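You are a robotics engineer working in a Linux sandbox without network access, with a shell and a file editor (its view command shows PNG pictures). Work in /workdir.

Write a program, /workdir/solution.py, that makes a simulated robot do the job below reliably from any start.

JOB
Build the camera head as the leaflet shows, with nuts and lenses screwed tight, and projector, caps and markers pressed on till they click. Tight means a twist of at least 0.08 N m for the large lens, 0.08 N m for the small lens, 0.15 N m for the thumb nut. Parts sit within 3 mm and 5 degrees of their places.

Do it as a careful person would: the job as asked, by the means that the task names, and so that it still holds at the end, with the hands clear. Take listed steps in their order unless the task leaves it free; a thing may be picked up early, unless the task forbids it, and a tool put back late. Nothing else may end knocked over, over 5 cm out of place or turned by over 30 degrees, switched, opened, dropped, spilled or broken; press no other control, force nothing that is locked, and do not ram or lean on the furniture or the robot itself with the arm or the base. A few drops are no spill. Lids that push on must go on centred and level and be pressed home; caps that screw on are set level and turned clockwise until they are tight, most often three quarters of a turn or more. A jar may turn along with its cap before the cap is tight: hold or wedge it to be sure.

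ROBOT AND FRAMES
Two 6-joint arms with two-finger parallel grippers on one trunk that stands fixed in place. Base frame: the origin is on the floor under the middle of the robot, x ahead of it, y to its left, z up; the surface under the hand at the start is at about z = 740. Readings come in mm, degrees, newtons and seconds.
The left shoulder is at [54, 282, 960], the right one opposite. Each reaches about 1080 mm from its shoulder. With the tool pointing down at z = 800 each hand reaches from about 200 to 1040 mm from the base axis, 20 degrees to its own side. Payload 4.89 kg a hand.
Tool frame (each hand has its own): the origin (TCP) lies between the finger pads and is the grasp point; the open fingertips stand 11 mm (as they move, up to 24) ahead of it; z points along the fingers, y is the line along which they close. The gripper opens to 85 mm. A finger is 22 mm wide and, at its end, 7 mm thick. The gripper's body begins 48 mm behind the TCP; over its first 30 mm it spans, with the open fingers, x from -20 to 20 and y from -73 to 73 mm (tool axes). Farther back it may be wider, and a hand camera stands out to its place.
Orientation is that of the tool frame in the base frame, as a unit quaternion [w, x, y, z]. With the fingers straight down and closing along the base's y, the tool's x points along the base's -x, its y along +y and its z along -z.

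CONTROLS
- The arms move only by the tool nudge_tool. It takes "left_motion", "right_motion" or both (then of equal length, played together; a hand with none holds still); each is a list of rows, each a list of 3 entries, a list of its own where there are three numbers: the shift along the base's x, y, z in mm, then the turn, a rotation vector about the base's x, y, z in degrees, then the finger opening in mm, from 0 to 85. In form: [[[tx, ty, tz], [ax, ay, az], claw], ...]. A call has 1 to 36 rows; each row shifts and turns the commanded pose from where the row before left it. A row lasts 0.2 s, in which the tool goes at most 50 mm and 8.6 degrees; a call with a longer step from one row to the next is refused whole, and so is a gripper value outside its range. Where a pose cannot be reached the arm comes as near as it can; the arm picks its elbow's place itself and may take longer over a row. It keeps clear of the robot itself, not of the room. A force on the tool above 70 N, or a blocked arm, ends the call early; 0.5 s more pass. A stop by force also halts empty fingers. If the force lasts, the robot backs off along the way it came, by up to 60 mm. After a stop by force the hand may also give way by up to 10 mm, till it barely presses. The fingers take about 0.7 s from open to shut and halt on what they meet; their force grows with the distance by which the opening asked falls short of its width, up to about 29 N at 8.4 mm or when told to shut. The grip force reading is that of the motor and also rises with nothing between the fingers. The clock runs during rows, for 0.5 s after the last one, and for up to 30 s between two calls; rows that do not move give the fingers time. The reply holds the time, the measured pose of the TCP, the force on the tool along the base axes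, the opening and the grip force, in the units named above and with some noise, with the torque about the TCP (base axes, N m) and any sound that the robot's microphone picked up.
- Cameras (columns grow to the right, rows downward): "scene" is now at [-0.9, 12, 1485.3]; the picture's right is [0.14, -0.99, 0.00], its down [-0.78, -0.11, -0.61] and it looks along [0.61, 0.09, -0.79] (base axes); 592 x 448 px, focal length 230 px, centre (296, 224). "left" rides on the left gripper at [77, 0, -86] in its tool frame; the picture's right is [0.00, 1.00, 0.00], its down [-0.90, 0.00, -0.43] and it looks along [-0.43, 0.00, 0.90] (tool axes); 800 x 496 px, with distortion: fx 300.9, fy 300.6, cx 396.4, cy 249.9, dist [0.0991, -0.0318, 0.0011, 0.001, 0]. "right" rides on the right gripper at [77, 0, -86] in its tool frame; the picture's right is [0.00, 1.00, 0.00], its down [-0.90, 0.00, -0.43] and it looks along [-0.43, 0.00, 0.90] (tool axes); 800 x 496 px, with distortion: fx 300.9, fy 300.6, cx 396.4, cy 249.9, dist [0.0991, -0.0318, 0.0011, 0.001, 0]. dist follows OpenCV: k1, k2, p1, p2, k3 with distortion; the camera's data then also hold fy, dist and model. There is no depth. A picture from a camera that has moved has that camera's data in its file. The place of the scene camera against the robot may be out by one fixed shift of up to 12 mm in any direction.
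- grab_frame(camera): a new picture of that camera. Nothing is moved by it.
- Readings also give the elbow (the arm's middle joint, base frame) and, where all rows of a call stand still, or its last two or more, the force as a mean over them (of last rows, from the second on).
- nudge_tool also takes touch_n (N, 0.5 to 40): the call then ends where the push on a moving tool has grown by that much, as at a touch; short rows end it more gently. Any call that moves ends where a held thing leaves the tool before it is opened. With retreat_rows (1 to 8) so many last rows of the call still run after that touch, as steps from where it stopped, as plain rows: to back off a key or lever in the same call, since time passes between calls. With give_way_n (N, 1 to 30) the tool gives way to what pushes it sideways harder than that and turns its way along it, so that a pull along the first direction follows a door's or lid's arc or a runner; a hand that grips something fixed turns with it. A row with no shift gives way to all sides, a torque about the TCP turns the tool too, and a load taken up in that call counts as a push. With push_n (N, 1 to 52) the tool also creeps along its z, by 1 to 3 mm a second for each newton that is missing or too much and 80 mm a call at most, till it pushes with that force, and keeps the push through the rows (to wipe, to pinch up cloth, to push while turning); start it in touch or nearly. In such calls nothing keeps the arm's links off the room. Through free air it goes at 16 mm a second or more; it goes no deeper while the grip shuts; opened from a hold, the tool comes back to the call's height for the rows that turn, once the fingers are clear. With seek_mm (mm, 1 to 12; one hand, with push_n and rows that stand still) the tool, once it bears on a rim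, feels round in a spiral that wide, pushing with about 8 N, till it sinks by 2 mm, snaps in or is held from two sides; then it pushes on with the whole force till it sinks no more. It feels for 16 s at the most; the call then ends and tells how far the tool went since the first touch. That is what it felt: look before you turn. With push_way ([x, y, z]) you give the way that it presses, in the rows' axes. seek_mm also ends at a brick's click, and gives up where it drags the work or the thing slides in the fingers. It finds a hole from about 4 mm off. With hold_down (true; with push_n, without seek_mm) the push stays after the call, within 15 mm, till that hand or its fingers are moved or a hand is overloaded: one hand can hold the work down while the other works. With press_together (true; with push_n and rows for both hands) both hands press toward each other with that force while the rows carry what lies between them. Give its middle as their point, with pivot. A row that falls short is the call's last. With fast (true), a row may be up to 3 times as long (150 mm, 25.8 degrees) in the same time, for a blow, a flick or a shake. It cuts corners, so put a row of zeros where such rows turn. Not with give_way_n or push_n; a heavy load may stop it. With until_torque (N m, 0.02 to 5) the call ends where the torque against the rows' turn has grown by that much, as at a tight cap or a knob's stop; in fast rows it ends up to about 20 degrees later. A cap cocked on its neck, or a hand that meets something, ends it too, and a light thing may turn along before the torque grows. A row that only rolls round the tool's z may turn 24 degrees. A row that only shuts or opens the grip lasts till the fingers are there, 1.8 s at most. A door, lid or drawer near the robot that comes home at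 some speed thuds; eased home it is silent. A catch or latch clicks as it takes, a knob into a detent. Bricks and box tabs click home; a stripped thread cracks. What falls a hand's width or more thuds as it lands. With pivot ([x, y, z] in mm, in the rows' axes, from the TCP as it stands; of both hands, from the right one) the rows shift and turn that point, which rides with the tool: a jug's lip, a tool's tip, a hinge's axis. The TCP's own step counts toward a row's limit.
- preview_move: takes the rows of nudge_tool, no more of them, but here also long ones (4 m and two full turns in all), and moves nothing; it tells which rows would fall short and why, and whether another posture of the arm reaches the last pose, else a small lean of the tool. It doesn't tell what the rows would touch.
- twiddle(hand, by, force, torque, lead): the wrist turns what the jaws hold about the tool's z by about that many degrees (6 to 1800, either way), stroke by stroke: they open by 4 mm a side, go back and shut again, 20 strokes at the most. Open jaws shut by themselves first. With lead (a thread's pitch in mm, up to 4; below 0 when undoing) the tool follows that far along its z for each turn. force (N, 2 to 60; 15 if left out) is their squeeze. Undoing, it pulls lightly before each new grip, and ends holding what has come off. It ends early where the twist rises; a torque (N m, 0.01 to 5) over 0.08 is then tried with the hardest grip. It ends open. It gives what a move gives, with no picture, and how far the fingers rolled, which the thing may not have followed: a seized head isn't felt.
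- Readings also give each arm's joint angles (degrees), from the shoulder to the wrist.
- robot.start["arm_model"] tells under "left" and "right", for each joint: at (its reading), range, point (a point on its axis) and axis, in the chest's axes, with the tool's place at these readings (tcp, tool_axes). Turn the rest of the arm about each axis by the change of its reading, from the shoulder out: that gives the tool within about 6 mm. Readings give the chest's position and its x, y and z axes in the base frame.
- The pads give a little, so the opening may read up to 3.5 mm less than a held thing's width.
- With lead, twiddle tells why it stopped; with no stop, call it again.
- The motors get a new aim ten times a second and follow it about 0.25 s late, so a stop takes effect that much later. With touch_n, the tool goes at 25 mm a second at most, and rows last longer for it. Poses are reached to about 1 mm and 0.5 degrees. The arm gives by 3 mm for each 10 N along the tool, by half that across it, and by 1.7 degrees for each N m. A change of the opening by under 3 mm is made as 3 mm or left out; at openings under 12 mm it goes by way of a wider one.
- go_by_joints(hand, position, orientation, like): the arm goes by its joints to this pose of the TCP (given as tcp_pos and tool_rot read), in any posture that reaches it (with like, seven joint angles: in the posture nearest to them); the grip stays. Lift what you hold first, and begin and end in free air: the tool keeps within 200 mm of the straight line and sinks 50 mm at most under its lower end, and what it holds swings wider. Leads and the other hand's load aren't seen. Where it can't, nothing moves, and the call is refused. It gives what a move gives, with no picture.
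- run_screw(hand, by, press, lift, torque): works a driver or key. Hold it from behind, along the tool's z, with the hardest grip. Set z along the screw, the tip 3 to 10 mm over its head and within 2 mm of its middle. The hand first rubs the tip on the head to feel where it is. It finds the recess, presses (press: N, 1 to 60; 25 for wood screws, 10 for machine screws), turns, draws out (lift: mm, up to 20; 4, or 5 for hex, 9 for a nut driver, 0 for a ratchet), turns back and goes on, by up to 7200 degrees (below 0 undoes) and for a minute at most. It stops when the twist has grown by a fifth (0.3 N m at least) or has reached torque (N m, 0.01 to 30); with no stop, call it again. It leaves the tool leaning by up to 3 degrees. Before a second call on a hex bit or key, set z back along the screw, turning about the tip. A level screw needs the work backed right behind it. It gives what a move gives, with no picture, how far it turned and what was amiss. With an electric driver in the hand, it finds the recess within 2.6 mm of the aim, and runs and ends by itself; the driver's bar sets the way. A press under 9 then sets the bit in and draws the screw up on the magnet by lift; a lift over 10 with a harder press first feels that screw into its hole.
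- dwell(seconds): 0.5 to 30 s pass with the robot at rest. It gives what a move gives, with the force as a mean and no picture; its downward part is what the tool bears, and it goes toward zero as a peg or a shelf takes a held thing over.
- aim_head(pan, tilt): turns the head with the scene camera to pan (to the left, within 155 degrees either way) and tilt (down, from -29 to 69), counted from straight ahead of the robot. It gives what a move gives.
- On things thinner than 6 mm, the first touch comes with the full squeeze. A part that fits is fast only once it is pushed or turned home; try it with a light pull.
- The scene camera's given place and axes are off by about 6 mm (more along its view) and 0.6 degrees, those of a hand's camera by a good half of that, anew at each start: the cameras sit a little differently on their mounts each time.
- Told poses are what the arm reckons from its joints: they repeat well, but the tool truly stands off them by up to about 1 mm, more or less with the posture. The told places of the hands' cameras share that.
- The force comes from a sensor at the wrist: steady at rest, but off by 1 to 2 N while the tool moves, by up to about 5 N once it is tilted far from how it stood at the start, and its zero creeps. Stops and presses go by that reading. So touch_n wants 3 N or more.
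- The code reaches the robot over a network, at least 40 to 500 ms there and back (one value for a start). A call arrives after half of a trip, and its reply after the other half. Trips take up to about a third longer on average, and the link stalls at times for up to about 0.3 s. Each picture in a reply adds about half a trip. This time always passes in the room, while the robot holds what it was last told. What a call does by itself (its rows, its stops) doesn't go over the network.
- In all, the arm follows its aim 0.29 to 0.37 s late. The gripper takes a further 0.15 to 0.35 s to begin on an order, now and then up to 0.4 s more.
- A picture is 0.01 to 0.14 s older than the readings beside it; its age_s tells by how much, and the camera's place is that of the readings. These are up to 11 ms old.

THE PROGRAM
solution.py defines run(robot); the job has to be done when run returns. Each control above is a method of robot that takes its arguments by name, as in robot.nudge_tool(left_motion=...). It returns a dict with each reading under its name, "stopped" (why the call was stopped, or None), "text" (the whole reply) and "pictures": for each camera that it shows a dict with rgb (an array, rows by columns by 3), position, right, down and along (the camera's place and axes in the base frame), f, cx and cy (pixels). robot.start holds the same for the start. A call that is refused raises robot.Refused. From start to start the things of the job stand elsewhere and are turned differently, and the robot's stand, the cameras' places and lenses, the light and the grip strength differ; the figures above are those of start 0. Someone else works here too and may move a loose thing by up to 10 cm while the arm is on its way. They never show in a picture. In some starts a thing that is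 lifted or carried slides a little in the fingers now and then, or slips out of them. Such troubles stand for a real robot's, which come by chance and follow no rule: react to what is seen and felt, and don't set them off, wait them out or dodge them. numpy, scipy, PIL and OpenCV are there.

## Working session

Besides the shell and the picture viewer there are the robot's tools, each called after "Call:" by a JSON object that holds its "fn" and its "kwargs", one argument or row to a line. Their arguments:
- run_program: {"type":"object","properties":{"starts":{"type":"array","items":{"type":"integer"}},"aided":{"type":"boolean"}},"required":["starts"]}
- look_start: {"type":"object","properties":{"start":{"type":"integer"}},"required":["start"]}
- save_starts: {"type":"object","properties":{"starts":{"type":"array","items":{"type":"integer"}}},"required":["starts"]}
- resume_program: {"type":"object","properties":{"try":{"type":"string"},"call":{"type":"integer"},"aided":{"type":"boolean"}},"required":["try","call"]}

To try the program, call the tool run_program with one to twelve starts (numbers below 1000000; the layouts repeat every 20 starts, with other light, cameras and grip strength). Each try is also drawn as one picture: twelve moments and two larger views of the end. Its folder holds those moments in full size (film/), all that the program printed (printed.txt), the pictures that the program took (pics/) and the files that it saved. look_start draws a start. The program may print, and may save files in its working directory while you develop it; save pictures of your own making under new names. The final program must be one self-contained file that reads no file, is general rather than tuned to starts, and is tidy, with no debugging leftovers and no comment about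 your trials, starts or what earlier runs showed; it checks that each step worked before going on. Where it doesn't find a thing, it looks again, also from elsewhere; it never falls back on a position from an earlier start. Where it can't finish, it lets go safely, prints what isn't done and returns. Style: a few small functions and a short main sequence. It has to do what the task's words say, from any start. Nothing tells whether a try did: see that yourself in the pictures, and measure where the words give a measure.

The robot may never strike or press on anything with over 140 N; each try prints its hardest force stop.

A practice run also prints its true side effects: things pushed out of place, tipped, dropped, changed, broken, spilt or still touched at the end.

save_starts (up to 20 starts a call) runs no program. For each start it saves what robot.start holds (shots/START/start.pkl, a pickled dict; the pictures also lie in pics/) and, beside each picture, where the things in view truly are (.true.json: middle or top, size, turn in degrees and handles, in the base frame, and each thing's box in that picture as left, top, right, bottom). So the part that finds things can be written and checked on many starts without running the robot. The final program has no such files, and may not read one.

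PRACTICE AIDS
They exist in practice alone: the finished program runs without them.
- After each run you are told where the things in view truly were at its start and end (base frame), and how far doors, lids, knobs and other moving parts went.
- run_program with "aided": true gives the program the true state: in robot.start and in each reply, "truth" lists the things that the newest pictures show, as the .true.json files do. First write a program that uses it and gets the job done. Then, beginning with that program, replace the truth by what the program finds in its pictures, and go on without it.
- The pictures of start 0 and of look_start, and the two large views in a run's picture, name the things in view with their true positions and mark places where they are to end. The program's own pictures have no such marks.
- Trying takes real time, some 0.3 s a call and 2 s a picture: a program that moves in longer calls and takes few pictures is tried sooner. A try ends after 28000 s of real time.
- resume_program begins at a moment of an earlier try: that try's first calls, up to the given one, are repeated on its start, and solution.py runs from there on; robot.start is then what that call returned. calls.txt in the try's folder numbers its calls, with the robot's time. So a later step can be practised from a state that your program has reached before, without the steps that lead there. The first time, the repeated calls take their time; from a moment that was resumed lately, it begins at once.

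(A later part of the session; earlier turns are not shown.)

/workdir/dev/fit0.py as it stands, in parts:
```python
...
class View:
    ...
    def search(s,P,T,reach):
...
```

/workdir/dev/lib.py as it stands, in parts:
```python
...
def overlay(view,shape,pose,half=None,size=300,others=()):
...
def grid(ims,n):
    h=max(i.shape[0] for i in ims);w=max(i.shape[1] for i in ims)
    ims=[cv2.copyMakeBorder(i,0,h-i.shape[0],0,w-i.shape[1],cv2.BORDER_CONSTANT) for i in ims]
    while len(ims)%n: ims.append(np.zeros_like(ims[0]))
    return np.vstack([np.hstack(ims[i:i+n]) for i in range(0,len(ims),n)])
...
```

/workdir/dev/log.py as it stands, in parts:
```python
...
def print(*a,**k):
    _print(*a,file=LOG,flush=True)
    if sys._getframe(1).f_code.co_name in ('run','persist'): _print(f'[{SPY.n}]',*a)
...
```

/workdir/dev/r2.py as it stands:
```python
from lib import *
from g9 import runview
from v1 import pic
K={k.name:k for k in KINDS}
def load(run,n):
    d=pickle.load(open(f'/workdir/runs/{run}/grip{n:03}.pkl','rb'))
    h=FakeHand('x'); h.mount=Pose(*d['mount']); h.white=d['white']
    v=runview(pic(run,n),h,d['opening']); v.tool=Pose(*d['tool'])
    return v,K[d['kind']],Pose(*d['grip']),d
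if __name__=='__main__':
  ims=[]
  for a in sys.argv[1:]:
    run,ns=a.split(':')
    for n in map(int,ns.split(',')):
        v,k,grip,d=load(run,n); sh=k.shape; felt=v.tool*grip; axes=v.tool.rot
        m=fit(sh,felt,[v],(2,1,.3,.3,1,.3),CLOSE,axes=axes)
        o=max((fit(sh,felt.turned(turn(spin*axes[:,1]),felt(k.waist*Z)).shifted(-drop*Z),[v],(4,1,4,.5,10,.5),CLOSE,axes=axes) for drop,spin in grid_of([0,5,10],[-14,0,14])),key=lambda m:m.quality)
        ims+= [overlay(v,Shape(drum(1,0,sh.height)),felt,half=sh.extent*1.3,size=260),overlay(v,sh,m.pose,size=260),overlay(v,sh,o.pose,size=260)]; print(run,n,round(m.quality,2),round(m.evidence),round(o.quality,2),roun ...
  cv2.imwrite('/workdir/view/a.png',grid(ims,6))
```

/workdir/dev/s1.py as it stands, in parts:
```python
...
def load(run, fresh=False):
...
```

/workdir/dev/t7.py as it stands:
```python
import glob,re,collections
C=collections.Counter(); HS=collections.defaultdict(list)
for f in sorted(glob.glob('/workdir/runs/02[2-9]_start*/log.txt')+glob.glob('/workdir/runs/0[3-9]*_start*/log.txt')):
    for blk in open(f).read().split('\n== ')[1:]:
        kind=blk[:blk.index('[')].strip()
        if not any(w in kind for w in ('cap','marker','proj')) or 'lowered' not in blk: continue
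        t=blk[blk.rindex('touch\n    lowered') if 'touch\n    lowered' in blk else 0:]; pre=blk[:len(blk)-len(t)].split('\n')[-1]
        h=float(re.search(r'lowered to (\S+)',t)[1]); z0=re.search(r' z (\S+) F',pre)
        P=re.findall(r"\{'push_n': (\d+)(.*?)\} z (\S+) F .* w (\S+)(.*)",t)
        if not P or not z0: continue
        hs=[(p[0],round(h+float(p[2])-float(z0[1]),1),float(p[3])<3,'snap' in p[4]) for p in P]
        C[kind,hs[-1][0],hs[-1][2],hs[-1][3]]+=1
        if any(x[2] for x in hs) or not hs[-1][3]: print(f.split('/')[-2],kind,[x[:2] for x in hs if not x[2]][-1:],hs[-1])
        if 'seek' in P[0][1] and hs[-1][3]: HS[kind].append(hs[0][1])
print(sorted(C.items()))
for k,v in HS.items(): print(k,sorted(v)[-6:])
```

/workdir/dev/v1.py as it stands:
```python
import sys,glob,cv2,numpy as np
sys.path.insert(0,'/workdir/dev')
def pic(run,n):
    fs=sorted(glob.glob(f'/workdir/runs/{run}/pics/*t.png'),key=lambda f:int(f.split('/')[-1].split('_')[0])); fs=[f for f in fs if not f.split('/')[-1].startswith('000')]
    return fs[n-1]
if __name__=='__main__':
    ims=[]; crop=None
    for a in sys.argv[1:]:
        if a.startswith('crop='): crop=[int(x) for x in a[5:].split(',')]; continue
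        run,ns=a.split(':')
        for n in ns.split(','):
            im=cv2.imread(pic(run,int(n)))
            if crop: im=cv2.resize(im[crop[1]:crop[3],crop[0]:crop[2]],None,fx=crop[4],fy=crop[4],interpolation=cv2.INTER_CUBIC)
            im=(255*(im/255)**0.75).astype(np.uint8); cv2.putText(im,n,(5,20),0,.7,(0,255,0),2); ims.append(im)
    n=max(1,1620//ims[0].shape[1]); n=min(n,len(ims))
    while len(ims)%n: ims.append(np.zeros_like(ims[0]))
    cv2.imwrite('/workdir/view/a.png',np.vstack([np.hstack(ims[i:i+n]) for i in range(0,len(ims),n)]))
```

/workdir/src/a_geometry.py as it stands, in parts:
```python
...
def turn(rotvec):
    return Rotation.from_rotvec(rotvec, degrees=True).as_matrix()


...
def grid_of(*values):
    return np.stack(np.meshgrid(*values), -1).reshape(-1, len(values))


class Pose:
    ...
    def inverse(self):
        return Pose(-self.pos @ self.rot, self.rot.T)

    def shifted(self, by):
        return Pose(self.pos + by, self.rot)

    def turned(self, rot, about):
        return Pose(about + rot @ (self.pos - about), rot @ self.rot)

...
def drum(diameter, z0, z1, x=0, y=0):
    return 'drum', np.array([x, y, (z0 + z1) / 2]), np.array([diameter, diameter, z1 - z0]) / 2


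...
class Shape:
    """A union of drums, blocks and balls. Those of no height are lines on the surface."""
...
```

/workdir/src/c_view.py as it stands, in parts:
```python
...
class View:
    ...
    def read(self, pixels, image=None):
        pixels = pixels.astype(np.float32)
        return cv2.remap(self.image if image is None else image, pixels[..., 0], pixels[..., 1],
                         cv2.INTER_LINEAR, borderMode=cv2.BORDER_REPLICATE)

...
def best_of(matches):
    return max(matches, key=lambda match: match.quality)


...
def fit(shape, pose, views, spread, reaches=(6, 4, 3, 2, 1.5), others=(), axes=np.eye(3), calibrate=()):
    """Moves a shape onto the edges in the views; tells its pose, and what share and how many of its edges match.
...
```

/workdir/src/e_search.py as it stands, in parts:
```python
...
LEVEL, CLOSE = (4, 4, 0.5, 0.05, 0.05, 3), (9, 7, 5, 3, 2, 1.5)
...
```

```bash
cd /workdir/dev && cat > u5.py <<'EOF'
import glob,re,collections,numpy as np,pickle,sys
w=lambda a:(a+180)%360-180
order=['blue camera','red camera','dot projector','clamp plate','thumb nut','large lens','small lens','large lens cap','small lens cap','tracking marker']
for run in sorted(glob.glob(f'/workdir/runs/{sys.argv[1]}_start*')):
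    S=collections.defaultdict(list)
    for f in sorted(glob.glob(run+'/grip*.pkl')):
        d=pickle.load(open(f,'rb')); tr=d['truth']; by=collections.defaultdict(list)
        for t in tr: by[t['name']].append(t)
        if not by['camera head frame']: continue
        fr=by['camera head frame'][0]; ax=np.array([np.cos(np.radians(fr['yaw'])),np.sin(np.radians(fr['yaw'])),0])
        for name,base in (('large lens','blue camera'),('small lens','red camera')):
            if order.index(d['kind'])>order.index(name) and by[name] and by[base]: S[name].append((w(by[name][0]['yaw']-by[base][0]['yaw']),d['kind'],d['pic']))
        if order.index(d['kind'])>4:
            for t in by['thumb nut']: S['nut%+d'%np.sign((np.array(t['centre'])-fr['centre'])@ax)].append((w(t['yaw']-fr['yaw']),d['kind'],d['pic']))
    out=[]
    for k,v in S.items():
        a=w(np.array([x[0] for x in v])-v[0][0]); out.append(f'{k} {a.min():.0f}..{a.max():.0f}')
        if np.ptp(a)>2.5: out.append(str([(int(x),y[2]) for x,y in zip(a,v)]))
    print(run[-11:],' | '.join(out))
EOF
python3 u5.py '02[45]'
```

```text
024_start60 nut+1 0..1 | nut-1 0..0 | large lens 0..1 | small lens 0..0
024_start63 
024_start66 nut+1 0..1 | nut-1 0..0 | large lens 0..1 | small lens 0..0
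024_start67 nut+1 0..0 | nut-1 0..0 | large lens 0..0 | small lens 0..0
024_start69 nut-1 0..0 | nut+1 0..0 | large lens 0..0 | small lens 0..1
024_start70 nut-1 0..0 | nut+1 0..1 | large lens 0..0 | small lens -1..0
024_start71 nut-1 0..0 | nut+1 0..0 | large lens 0..0 | small lens 0..0
024_start73 nut+1 0..0 | nut-1 0..1 | large lens 0..0 | small lens 0..0
024_start75 nut-1 0..1 | nut+1 -1..0 | large lens 0..0 | small lens 0..0
024_start76 nut+1 0..1 | nut-1 0..0 | large lens 0..0 | small lens 0..0
024_start78 nut+1 0..0 | nut-1 0..0 | large lens 0..0 | small lens 0..0
024_start79 nut-1 0..1 | nut+1 0..1 | large lens -1..0 | small lens -1..0
025_start58 nut+1 0..1 | nut-1 0..1 | large lens 0..0 | small lens 0..0
025_start81 nut+1 0..1 | nut-1 0..1 | large lens 0..1 | small lens 0..1
025_start82 
025_start83 nut-1 -1..0 | nut+1 0..0 | large lens 0..0 | small lens 0..0
025_start84 nut-1 -1..0 | nut+1 0..1 | large lens 0..0 | small lens -1..0
025_start85 nut-1 0..0 | nut+1 0..0 | large lens 0..0 | small lens -1..0
025_start88 nut-1 0..0 | nut+1 0..1 | large lens 0..1 | small lens -1..0
025_start92 nut-1 0..0 | nut+1 0..0 | large lens 0..0 | small lens -1..0
025_start94 nut-1 0..1 | nut+1 0..0 | large lens 0..0 | small lens 0..1
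025_start97 nut+1 0..0 | nut-1 -1..0 | large lens 0..0 | small lens 0..0
025_start98 nut+1 0..1 | nut-1 0..0 | large lens 0..0 | small lens 0..0
025_start99 nut-1 0..0 | nut+1 0..0 | large lens 0..0 | small lens 0..0
```

```bash
cd /workdir/dev && python3 t7.py 2>&1 | tail -12 | cut -c1-250; grep -B22 -A2 "marker is not in its place" ../runs/025_start58/log.txt | cut -c1-230; python3 - <<'EOF'
import glob,re
for f in sorted(glob.glob('/workdir/runs/02[4-6]_*/log.txt')):
    L=open(f).read().split('\n'); kind=None
    for i,l in enumerate(L):
        m=re.match(r'== (.*) \[',l)
        if m: kind=m[1]
        if kind=='tracking marker' and 'seek_mm' in l:
            nxt=[x for x in L[i+1:i+8] if 'push_n' in x and 'seek' not in x]
            snap=[re.search(r"push_n': (\d+)",x)[1] for x in nxt if 'snap' in x]
            print(f.split('/')[-2],re.search(r'lowered to (\S+)',L[i-1])[1],re.search(r'touch: (\[.*?\])',l)[1] if 'touch: [' in l else l[-80:],'sank' in l,'snap' in l,snap)
EOF
```

```text
026_start108 tracking marker [('18', -0.9)] ('15', 16.5, True, True)
026_start111 tracking marker [('18', 0.1)] ('15', 16.2, True, True)
026_start115 dot projector [('18', 0.5)] ('15', 19.1, True, True)
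026_start116 tracking marker [('18', 0.1)] ('15', 16.4, True, True)
026_start117 tracking marker [('18', -2.4)] ('25', 15.1, True, True)
026_start118 tracking marker [('18', -1.5)] ('15', 15.6, True, True)
026_start82 tracking marker [('18', -0.9)] ('15', 16.8, True, True)
[(('dot projector', '10', False, True), 1), (('dot projector', '13', False, True), 1), (('dot projector', '15', True, True), 4), (('dot projector', '18', False, True), 47), (('dot projector', '25', True, True), 3), (('large lens cap', '10', False, Tr
small lens cap [1.3, 1.4, 1.5, 1.6, 1.6, 1.7]
tracking marker [1.2, 1.2, 1.3, 1.3, 1.4, 1.5]
dot projector [1.4, 1.4, 1.5, 1.6, 2.1, 3.8]
large lens cap [1.3, 1.3, 1.7, 1.9, 2.0, 2.3]
      [457] nudge {'touch_n': 3.5} z 794.7 F [0.1, -1.0, 2.7] Tz -0.04 w 18.7 stopped in row 9 (right hand): touch
    lowered to 0.8 off [-0.3 -0.7] at [ 775. -300.  748.]
    match q0.54 e34
    inspect pic126 q0.55 e34 d[-1.4  0.5 -0.8] a0.4 
    inspect pic126 q0.55 e34 d[ 0. -0.  0.] a0.4 
  inspected right [ 773.2 -300.2  770.5] tilt 0 TRUE d[ 0.8 -0.8 -0.5] tilt 0
  take call 463 pitch 0 least 15 open 35 cost 0.0 grip [ 0.   0.  51.3]
    take pic127 q0.48 e25 d[-0.1 -0.  -0. ] a0.0 TRUE d[ 0.8 -0.7 -0.4] tilt 0
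    grip pic128 q0.51 best0.56 d[0.7 0.6 0. ] a0.4 w18.7 TRUE d[-2.1 -0.4 -0.3] tilt 0
    match_frame pic128 q0.44 e49 d[0.8 0.6 0. ] a0.2 TRUE d[-0.3 -0.9 -0. ] tilt 0
    grip pic129 q0.42 best0.45 d[-0.  0.  0.] a0.1 w18.7 TRUE d[-1.9 -0.7  0. ] tilt 1
    match_frame pic129 q0.46 e46 d[ 0.2 -0.1  0.1] a0.0 TRUE d[-0.4 -0.8 -0.1] tilt 0
      [476] nudge {'touch_n': 3.5} z 823.0 F [0.8, -0.7, 0.3] Tz -0.01 w 18.7 stopped in row 10 (right hand): touch
    lowered to 9.8 off [-0.6 -0.4] at [779.4 -66.8 762. ]
      [477] nudge {'push_n': 10, 'seek_mm': 4, 'push_way': [0, 0, -1]} z 817.9 F [4.0, -3.9, 6.5] Tz -0.04 w 18.7 the right tool went since the first touch: [-0.3, -4.5, -5.1]
      [478] nudge {'push_n': 8} z 817.9 F [4.5, -4.8, 8.2] Tz -0.05 w 18.7 
      [479] nudge {'push_n': 13} z 817.8 F [1.8, -3.6, 12.3] Tz -0.04 w 18.7 
      [480] nudge {'push_n': 18} z 817.8 F [0.2, -3.9, 18.1] Tz -0.04 w 18.7 
      [485] nudge {'push_n': 15} z 795.6 F [-4.1, -0.7, 7.1] Tz -0.02 w 0.0 
      [486] nudge {'push_n': 25} z 795.5 F [-9.6, -3.8, 23.9] Tz 0.0 w 0.0 
      [487] nudge {'push_n': 35} z 795.5 F [-13.3, -5.4, 35.3] Tz 0.01 w 0.0 
    match_seated pic131 q0.04 e-5 d[ 0.3 -0.2  4. ] a0.1 TRUE d[-64.7  26.  -42. ] tilt 85
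the tracking marker is not in its place; looking again
    match_seated pic153 q0.03 e-5 d[-1.6  0.  -2.7] a1.2 TRUE d[-62.8  25.3 -35.3] tilt 85
  search_frame pic153 [] | true: [(array([-65., 103., -14.]), 85), (array([-467.,  187.,  -14.]), 85)]
024_start60 8.3 [1.8, -0.8, -0.8] True False ['15']
024_start66 8.3 [0.0, 0.2, -7.3] True False ['18']
024_start66 7.7 [0.4, -2.4, -2.4] False False ['15']
024_start69 8.9 [-0.7, 0.3, -2.7] False False ['25']
024_start69 9.0 [0.6, 0.1, -3.2] False False ['18']
024_start73 9.8 [0.7, -1.7, -10.1] True False ['18']
024_start73 8.8 [2.3, -1.4, -3.1] False False ['15']
024_start75 5.0 [0.2, 1.8, -0.2] False False ['18']
024_start79 8.9 [1.5, -4.3, -0.9] True False ['18']
024_start79 9.7 [2.2, -0.5, -10.3] True True []
025_start58 9.8 [-0.3, -4.5, -5.1] False False []
025_start81 8.2 [-0.9, -4.2, 0.1] True False ['18']
025_start81 8.7 [0.0, -3.6, -2.1] False False ['15']
025_start83 8.2 [-1.9, -1.7, -1.4] False False ['25']
025_start83 9.1 [-1.7, 0.8, -2.3] False False ['15']
025_start84 9.3 [-0.8, -2.0, 0.2] True False ['18']
025_start84 8.7 [0.9, 0.8, -2.0] False False ['18']
025_start85 8.2 [-0.8, 0.1, 0.3] False False ['18']
025_start85 8.3 [1.4, -1.8, -0.6] True False ['15']
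025_start88 10.1 [1.7, 0.9, -10.3] True True []
025_start88 7.8 [-3.5, 1.1, -3.1] False False ['15']
025_start92 9.3 [0.5, -1.0, -2.6] False False ['15']
025_start92 9.3 [2.3, 1.8, -2.4] True False ['15']
025_start97 8.4 [-2.9, 1.7, -1.5] False False ['15']
025_start99 8.6 [0.9, -0.2, -6.7] True False ['18']
025_start99 7.9 [1.1, -4.0, -1.2] True False ['18']
026_start101 7.9 [0.2, -3.8, -5.4] False False []
026_start101 8.8 [-2.9, -2.9, -1.4] True False ['15']
026_start103 9.7 [1.1, -0.2, -8.5] True False ['18']
026_start103 7.6 [-0.5, 1.0, -2.0] False False ['15']
026_start103 6.9 [-1.9, -1.0, -1.2] True False ['18']
026_start106 7.8 [0.9, -0.5, -2.7] False False ['15']
026_start106 8.3 [1.8, 1.9, -3.5] False False ['18']
026_start108 10.0 [-0.3, -0.7, -9.0] True False ['18']
026_start108 8.0 [-3.2, -0.8, -2.0] False False ['15']
026_start111 9.5 [-0.2, 1.2, -8.7] True False ['18']
026_start111 7.9 [2.8, 0.9, -0.5] True False ['15']
026_start112 8.4 [-0.1, -3.3, -0.4] True False ['18']
026_start112 8.6 [2.6, -0.5, -0.3] True False ['13']
026_start112 8.2 [-1.5, -3.8, 0.2] True False ['18']
026_start116 8.1 [2.4, 0.0, -0.4] True False ['15']
026_start116 8.3 [-0.4, -1.3, -1.6] False False ['18']
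026_start116 8.0 [0.0, -0.2, -2.4] False False ['18']
026_start117 7.8 [2.9, -0.9, -3.1] False False ['25']
026_start118 7.3 [-0.7, -4.6, -2.1] False False ['15']
026_start82 8.2 [0.0, -1.8, -1.6] False False ['15']
```

```bash
cd /workdir/dev && cat > u6.py <<'EOF'
from r2 import *
ims=[]
for run,n in (('026_start101',180),('026_start101',181),('025_start58',128),('025_start58',129)):
    v,k,grip,d=load(run,n); sh=k.shape; felt=v.tool*grip; axes=v.tool.rot; P=lambda p:(np.round((v.tool.inverse()*p).pos,1),np.round((v.tool.inverse()*p)(35.4*Z),1))
    m=fit(sh,felt,[v],(2,1,.3,.3,1,.3),CLOSE,axes=axes); print(run,n,'felt',P(felt),'tight',P(m.pose),round(m.quality,2))
    os=[fit(sh,felt.turned(turn(spin*axes[:,1]),felt(k.waist*Z)).shifted(-drop*Z),[v],(4,1,4,.5,10,.5),CLOSE,axes=axes) for drop,spin in grid_of([0,5,10],[-14,0,14])]
    for o in sorted(os,key=lambda o:-o.quality)[:4]: print('     ',P(o.pose),round(o.quality,2))
    o=best_of(os)
    ims+= [overlay(v,Shape(drum(1,0,sh.height)),felt,half=sh.extent*1.3,size=400),overlay(v,sh,m.pose,size=400),overlay(v,sh,o.pose,size=400)]
cv2.imwrite('/workdir/view/a.png',grid(ims,3)[:, :])
EOF
python3 u6.py; python3 -c "
import cv2; a=cv2.imread('/workdir/view/a.png'); cv2.imwrite('/workdir/view/a.png',cv2.hconcat([a[:800],a[800:]])[:, :])"
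```

```text
026_start101 180 felt (array([-0.1,  0. , 51.4]), array([-0.1,  0. , 16. ])) tight (array([-2.9, -0.7, 51.3]), array([-2.9, -0.7, 15.9])) 0.42
      (array([-1.2, -0.7, 48. ]), array([-1. , -0.8, 12.6])) 0.57
      (array([-1.1, -0.7, 47.9]), array([-0.9, -0.8, 12.5])) 0.57
      (array([-5.1, -0.7, 54.6]), array([ 2.5, -0.7, 20.1])) 0.23
      (array([ 0.6, -0.6, 58.1]), array([ 1. , -0.6, 22.7])) 0.21
026_start101 181 felt (array([-2.9, -0.7, 51.3]), array([-2.9, -0.7, 15.9])) tight (array([-2.9, -0.8, 51.3]), array([-3.1, -0.8, 15.9])) 0.3
      (array([-1.3, -0.8, 48.3]), array([-1.3, -0.8, 12.9])) 0.5
      (array([-1.5, -0.8, 48.4]), array([-1.4, -0.8, 13. ])) 0.49
      (array([-1.8, -0.8, 49.3]), array([-2.1, -0.8, 13.9])) 0.46
      (array([-1.9, -0.8, 49.4]), array([-2.2, -0.8, 14. ])) 0.46
025_start58 128 felt (array([-0.7,  0. , 51.1]), array([-0.7,  0. , 15.7])) tight (array([-0.2,  0.6, 51.2]), array([ 0. ,  0.6, 15.8])) 0.51
      (array([-0.9,  0.5, 52.1]), array([-0.6,  0.6, 16.7])) 0.56
      (array([-1.4,  0.5, 53. ]), array([-1.3,  0.6, 17.6])) 0.55
      (array([-1.6,  0.5, 53.2]), array([-1.5,  0.6, 17.8])) 0.55
      (array([-9.3,  0.7, 51.3]), array([-0.8,  0.7, 16.9])) 0.3
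025_start58 129 felt (array([-0.2,  0.6, 51.2]), array([ 0. ,  0.6, 15.8])) tight (array([-0.3,  0.6, 51.2]), array([ 0. ,  0.6, 15.8])) 0.42
      (array([-1.4,  0.6, 53.1]), array([-1.5,  0.7, 17.7])) 0.45
      (array([-0.8,  0.6, 52.2]), array([-0.8,  0.7, 16.8])) 0.44
      (array([-1.2,  0.6, 53. ]), array([-1.4,  0.7, 17.6])) 0.44
      (array([-9.3,  0.8, 51.3]), array([-0.9,  0.8, 16.9])) 0.28
```

View /workdir/view/a.png

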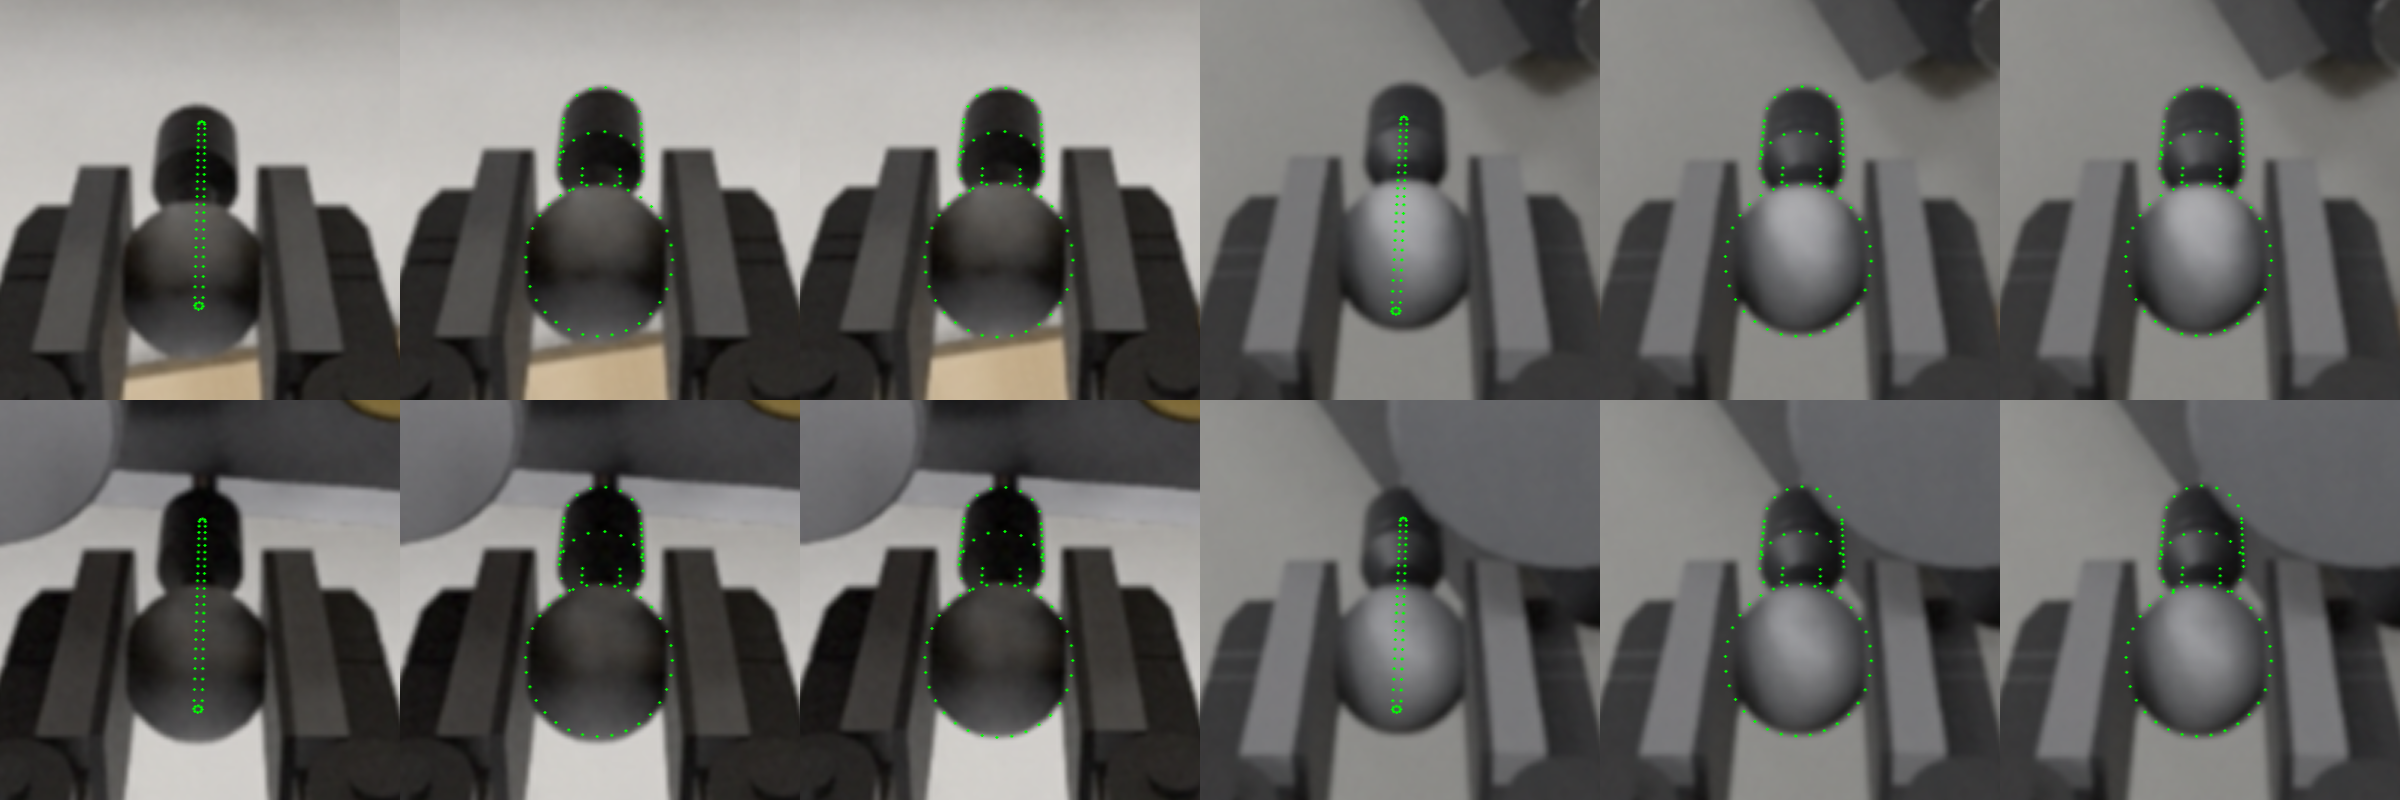

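```bash
cd /workdir && cmp solution.py keep/v030_clean.py && echo "identical to the tested build" && python3 -m py_compile solution.py && echo "compiles" && wc -l solution.py && grep -nE "^(import|from) " solution.py && echo "--- file access / aids:" && (grep -nE "open\(|truth|pickle|np\.load|imread|imwrite" solution.py || echo none)
```

```text
identical to the tested build
compiles
1477 solution.py
6:from collections import namedtuple
7:from contextlib import suppress
8:from itertools import islice
10:import cv2
11:import numpy as np
12:from scipy import ndimage
13:from scipy.spatial import Delaunay
14:from scipy.spatial.transform import Rotation
--- file access / aids:
none
```

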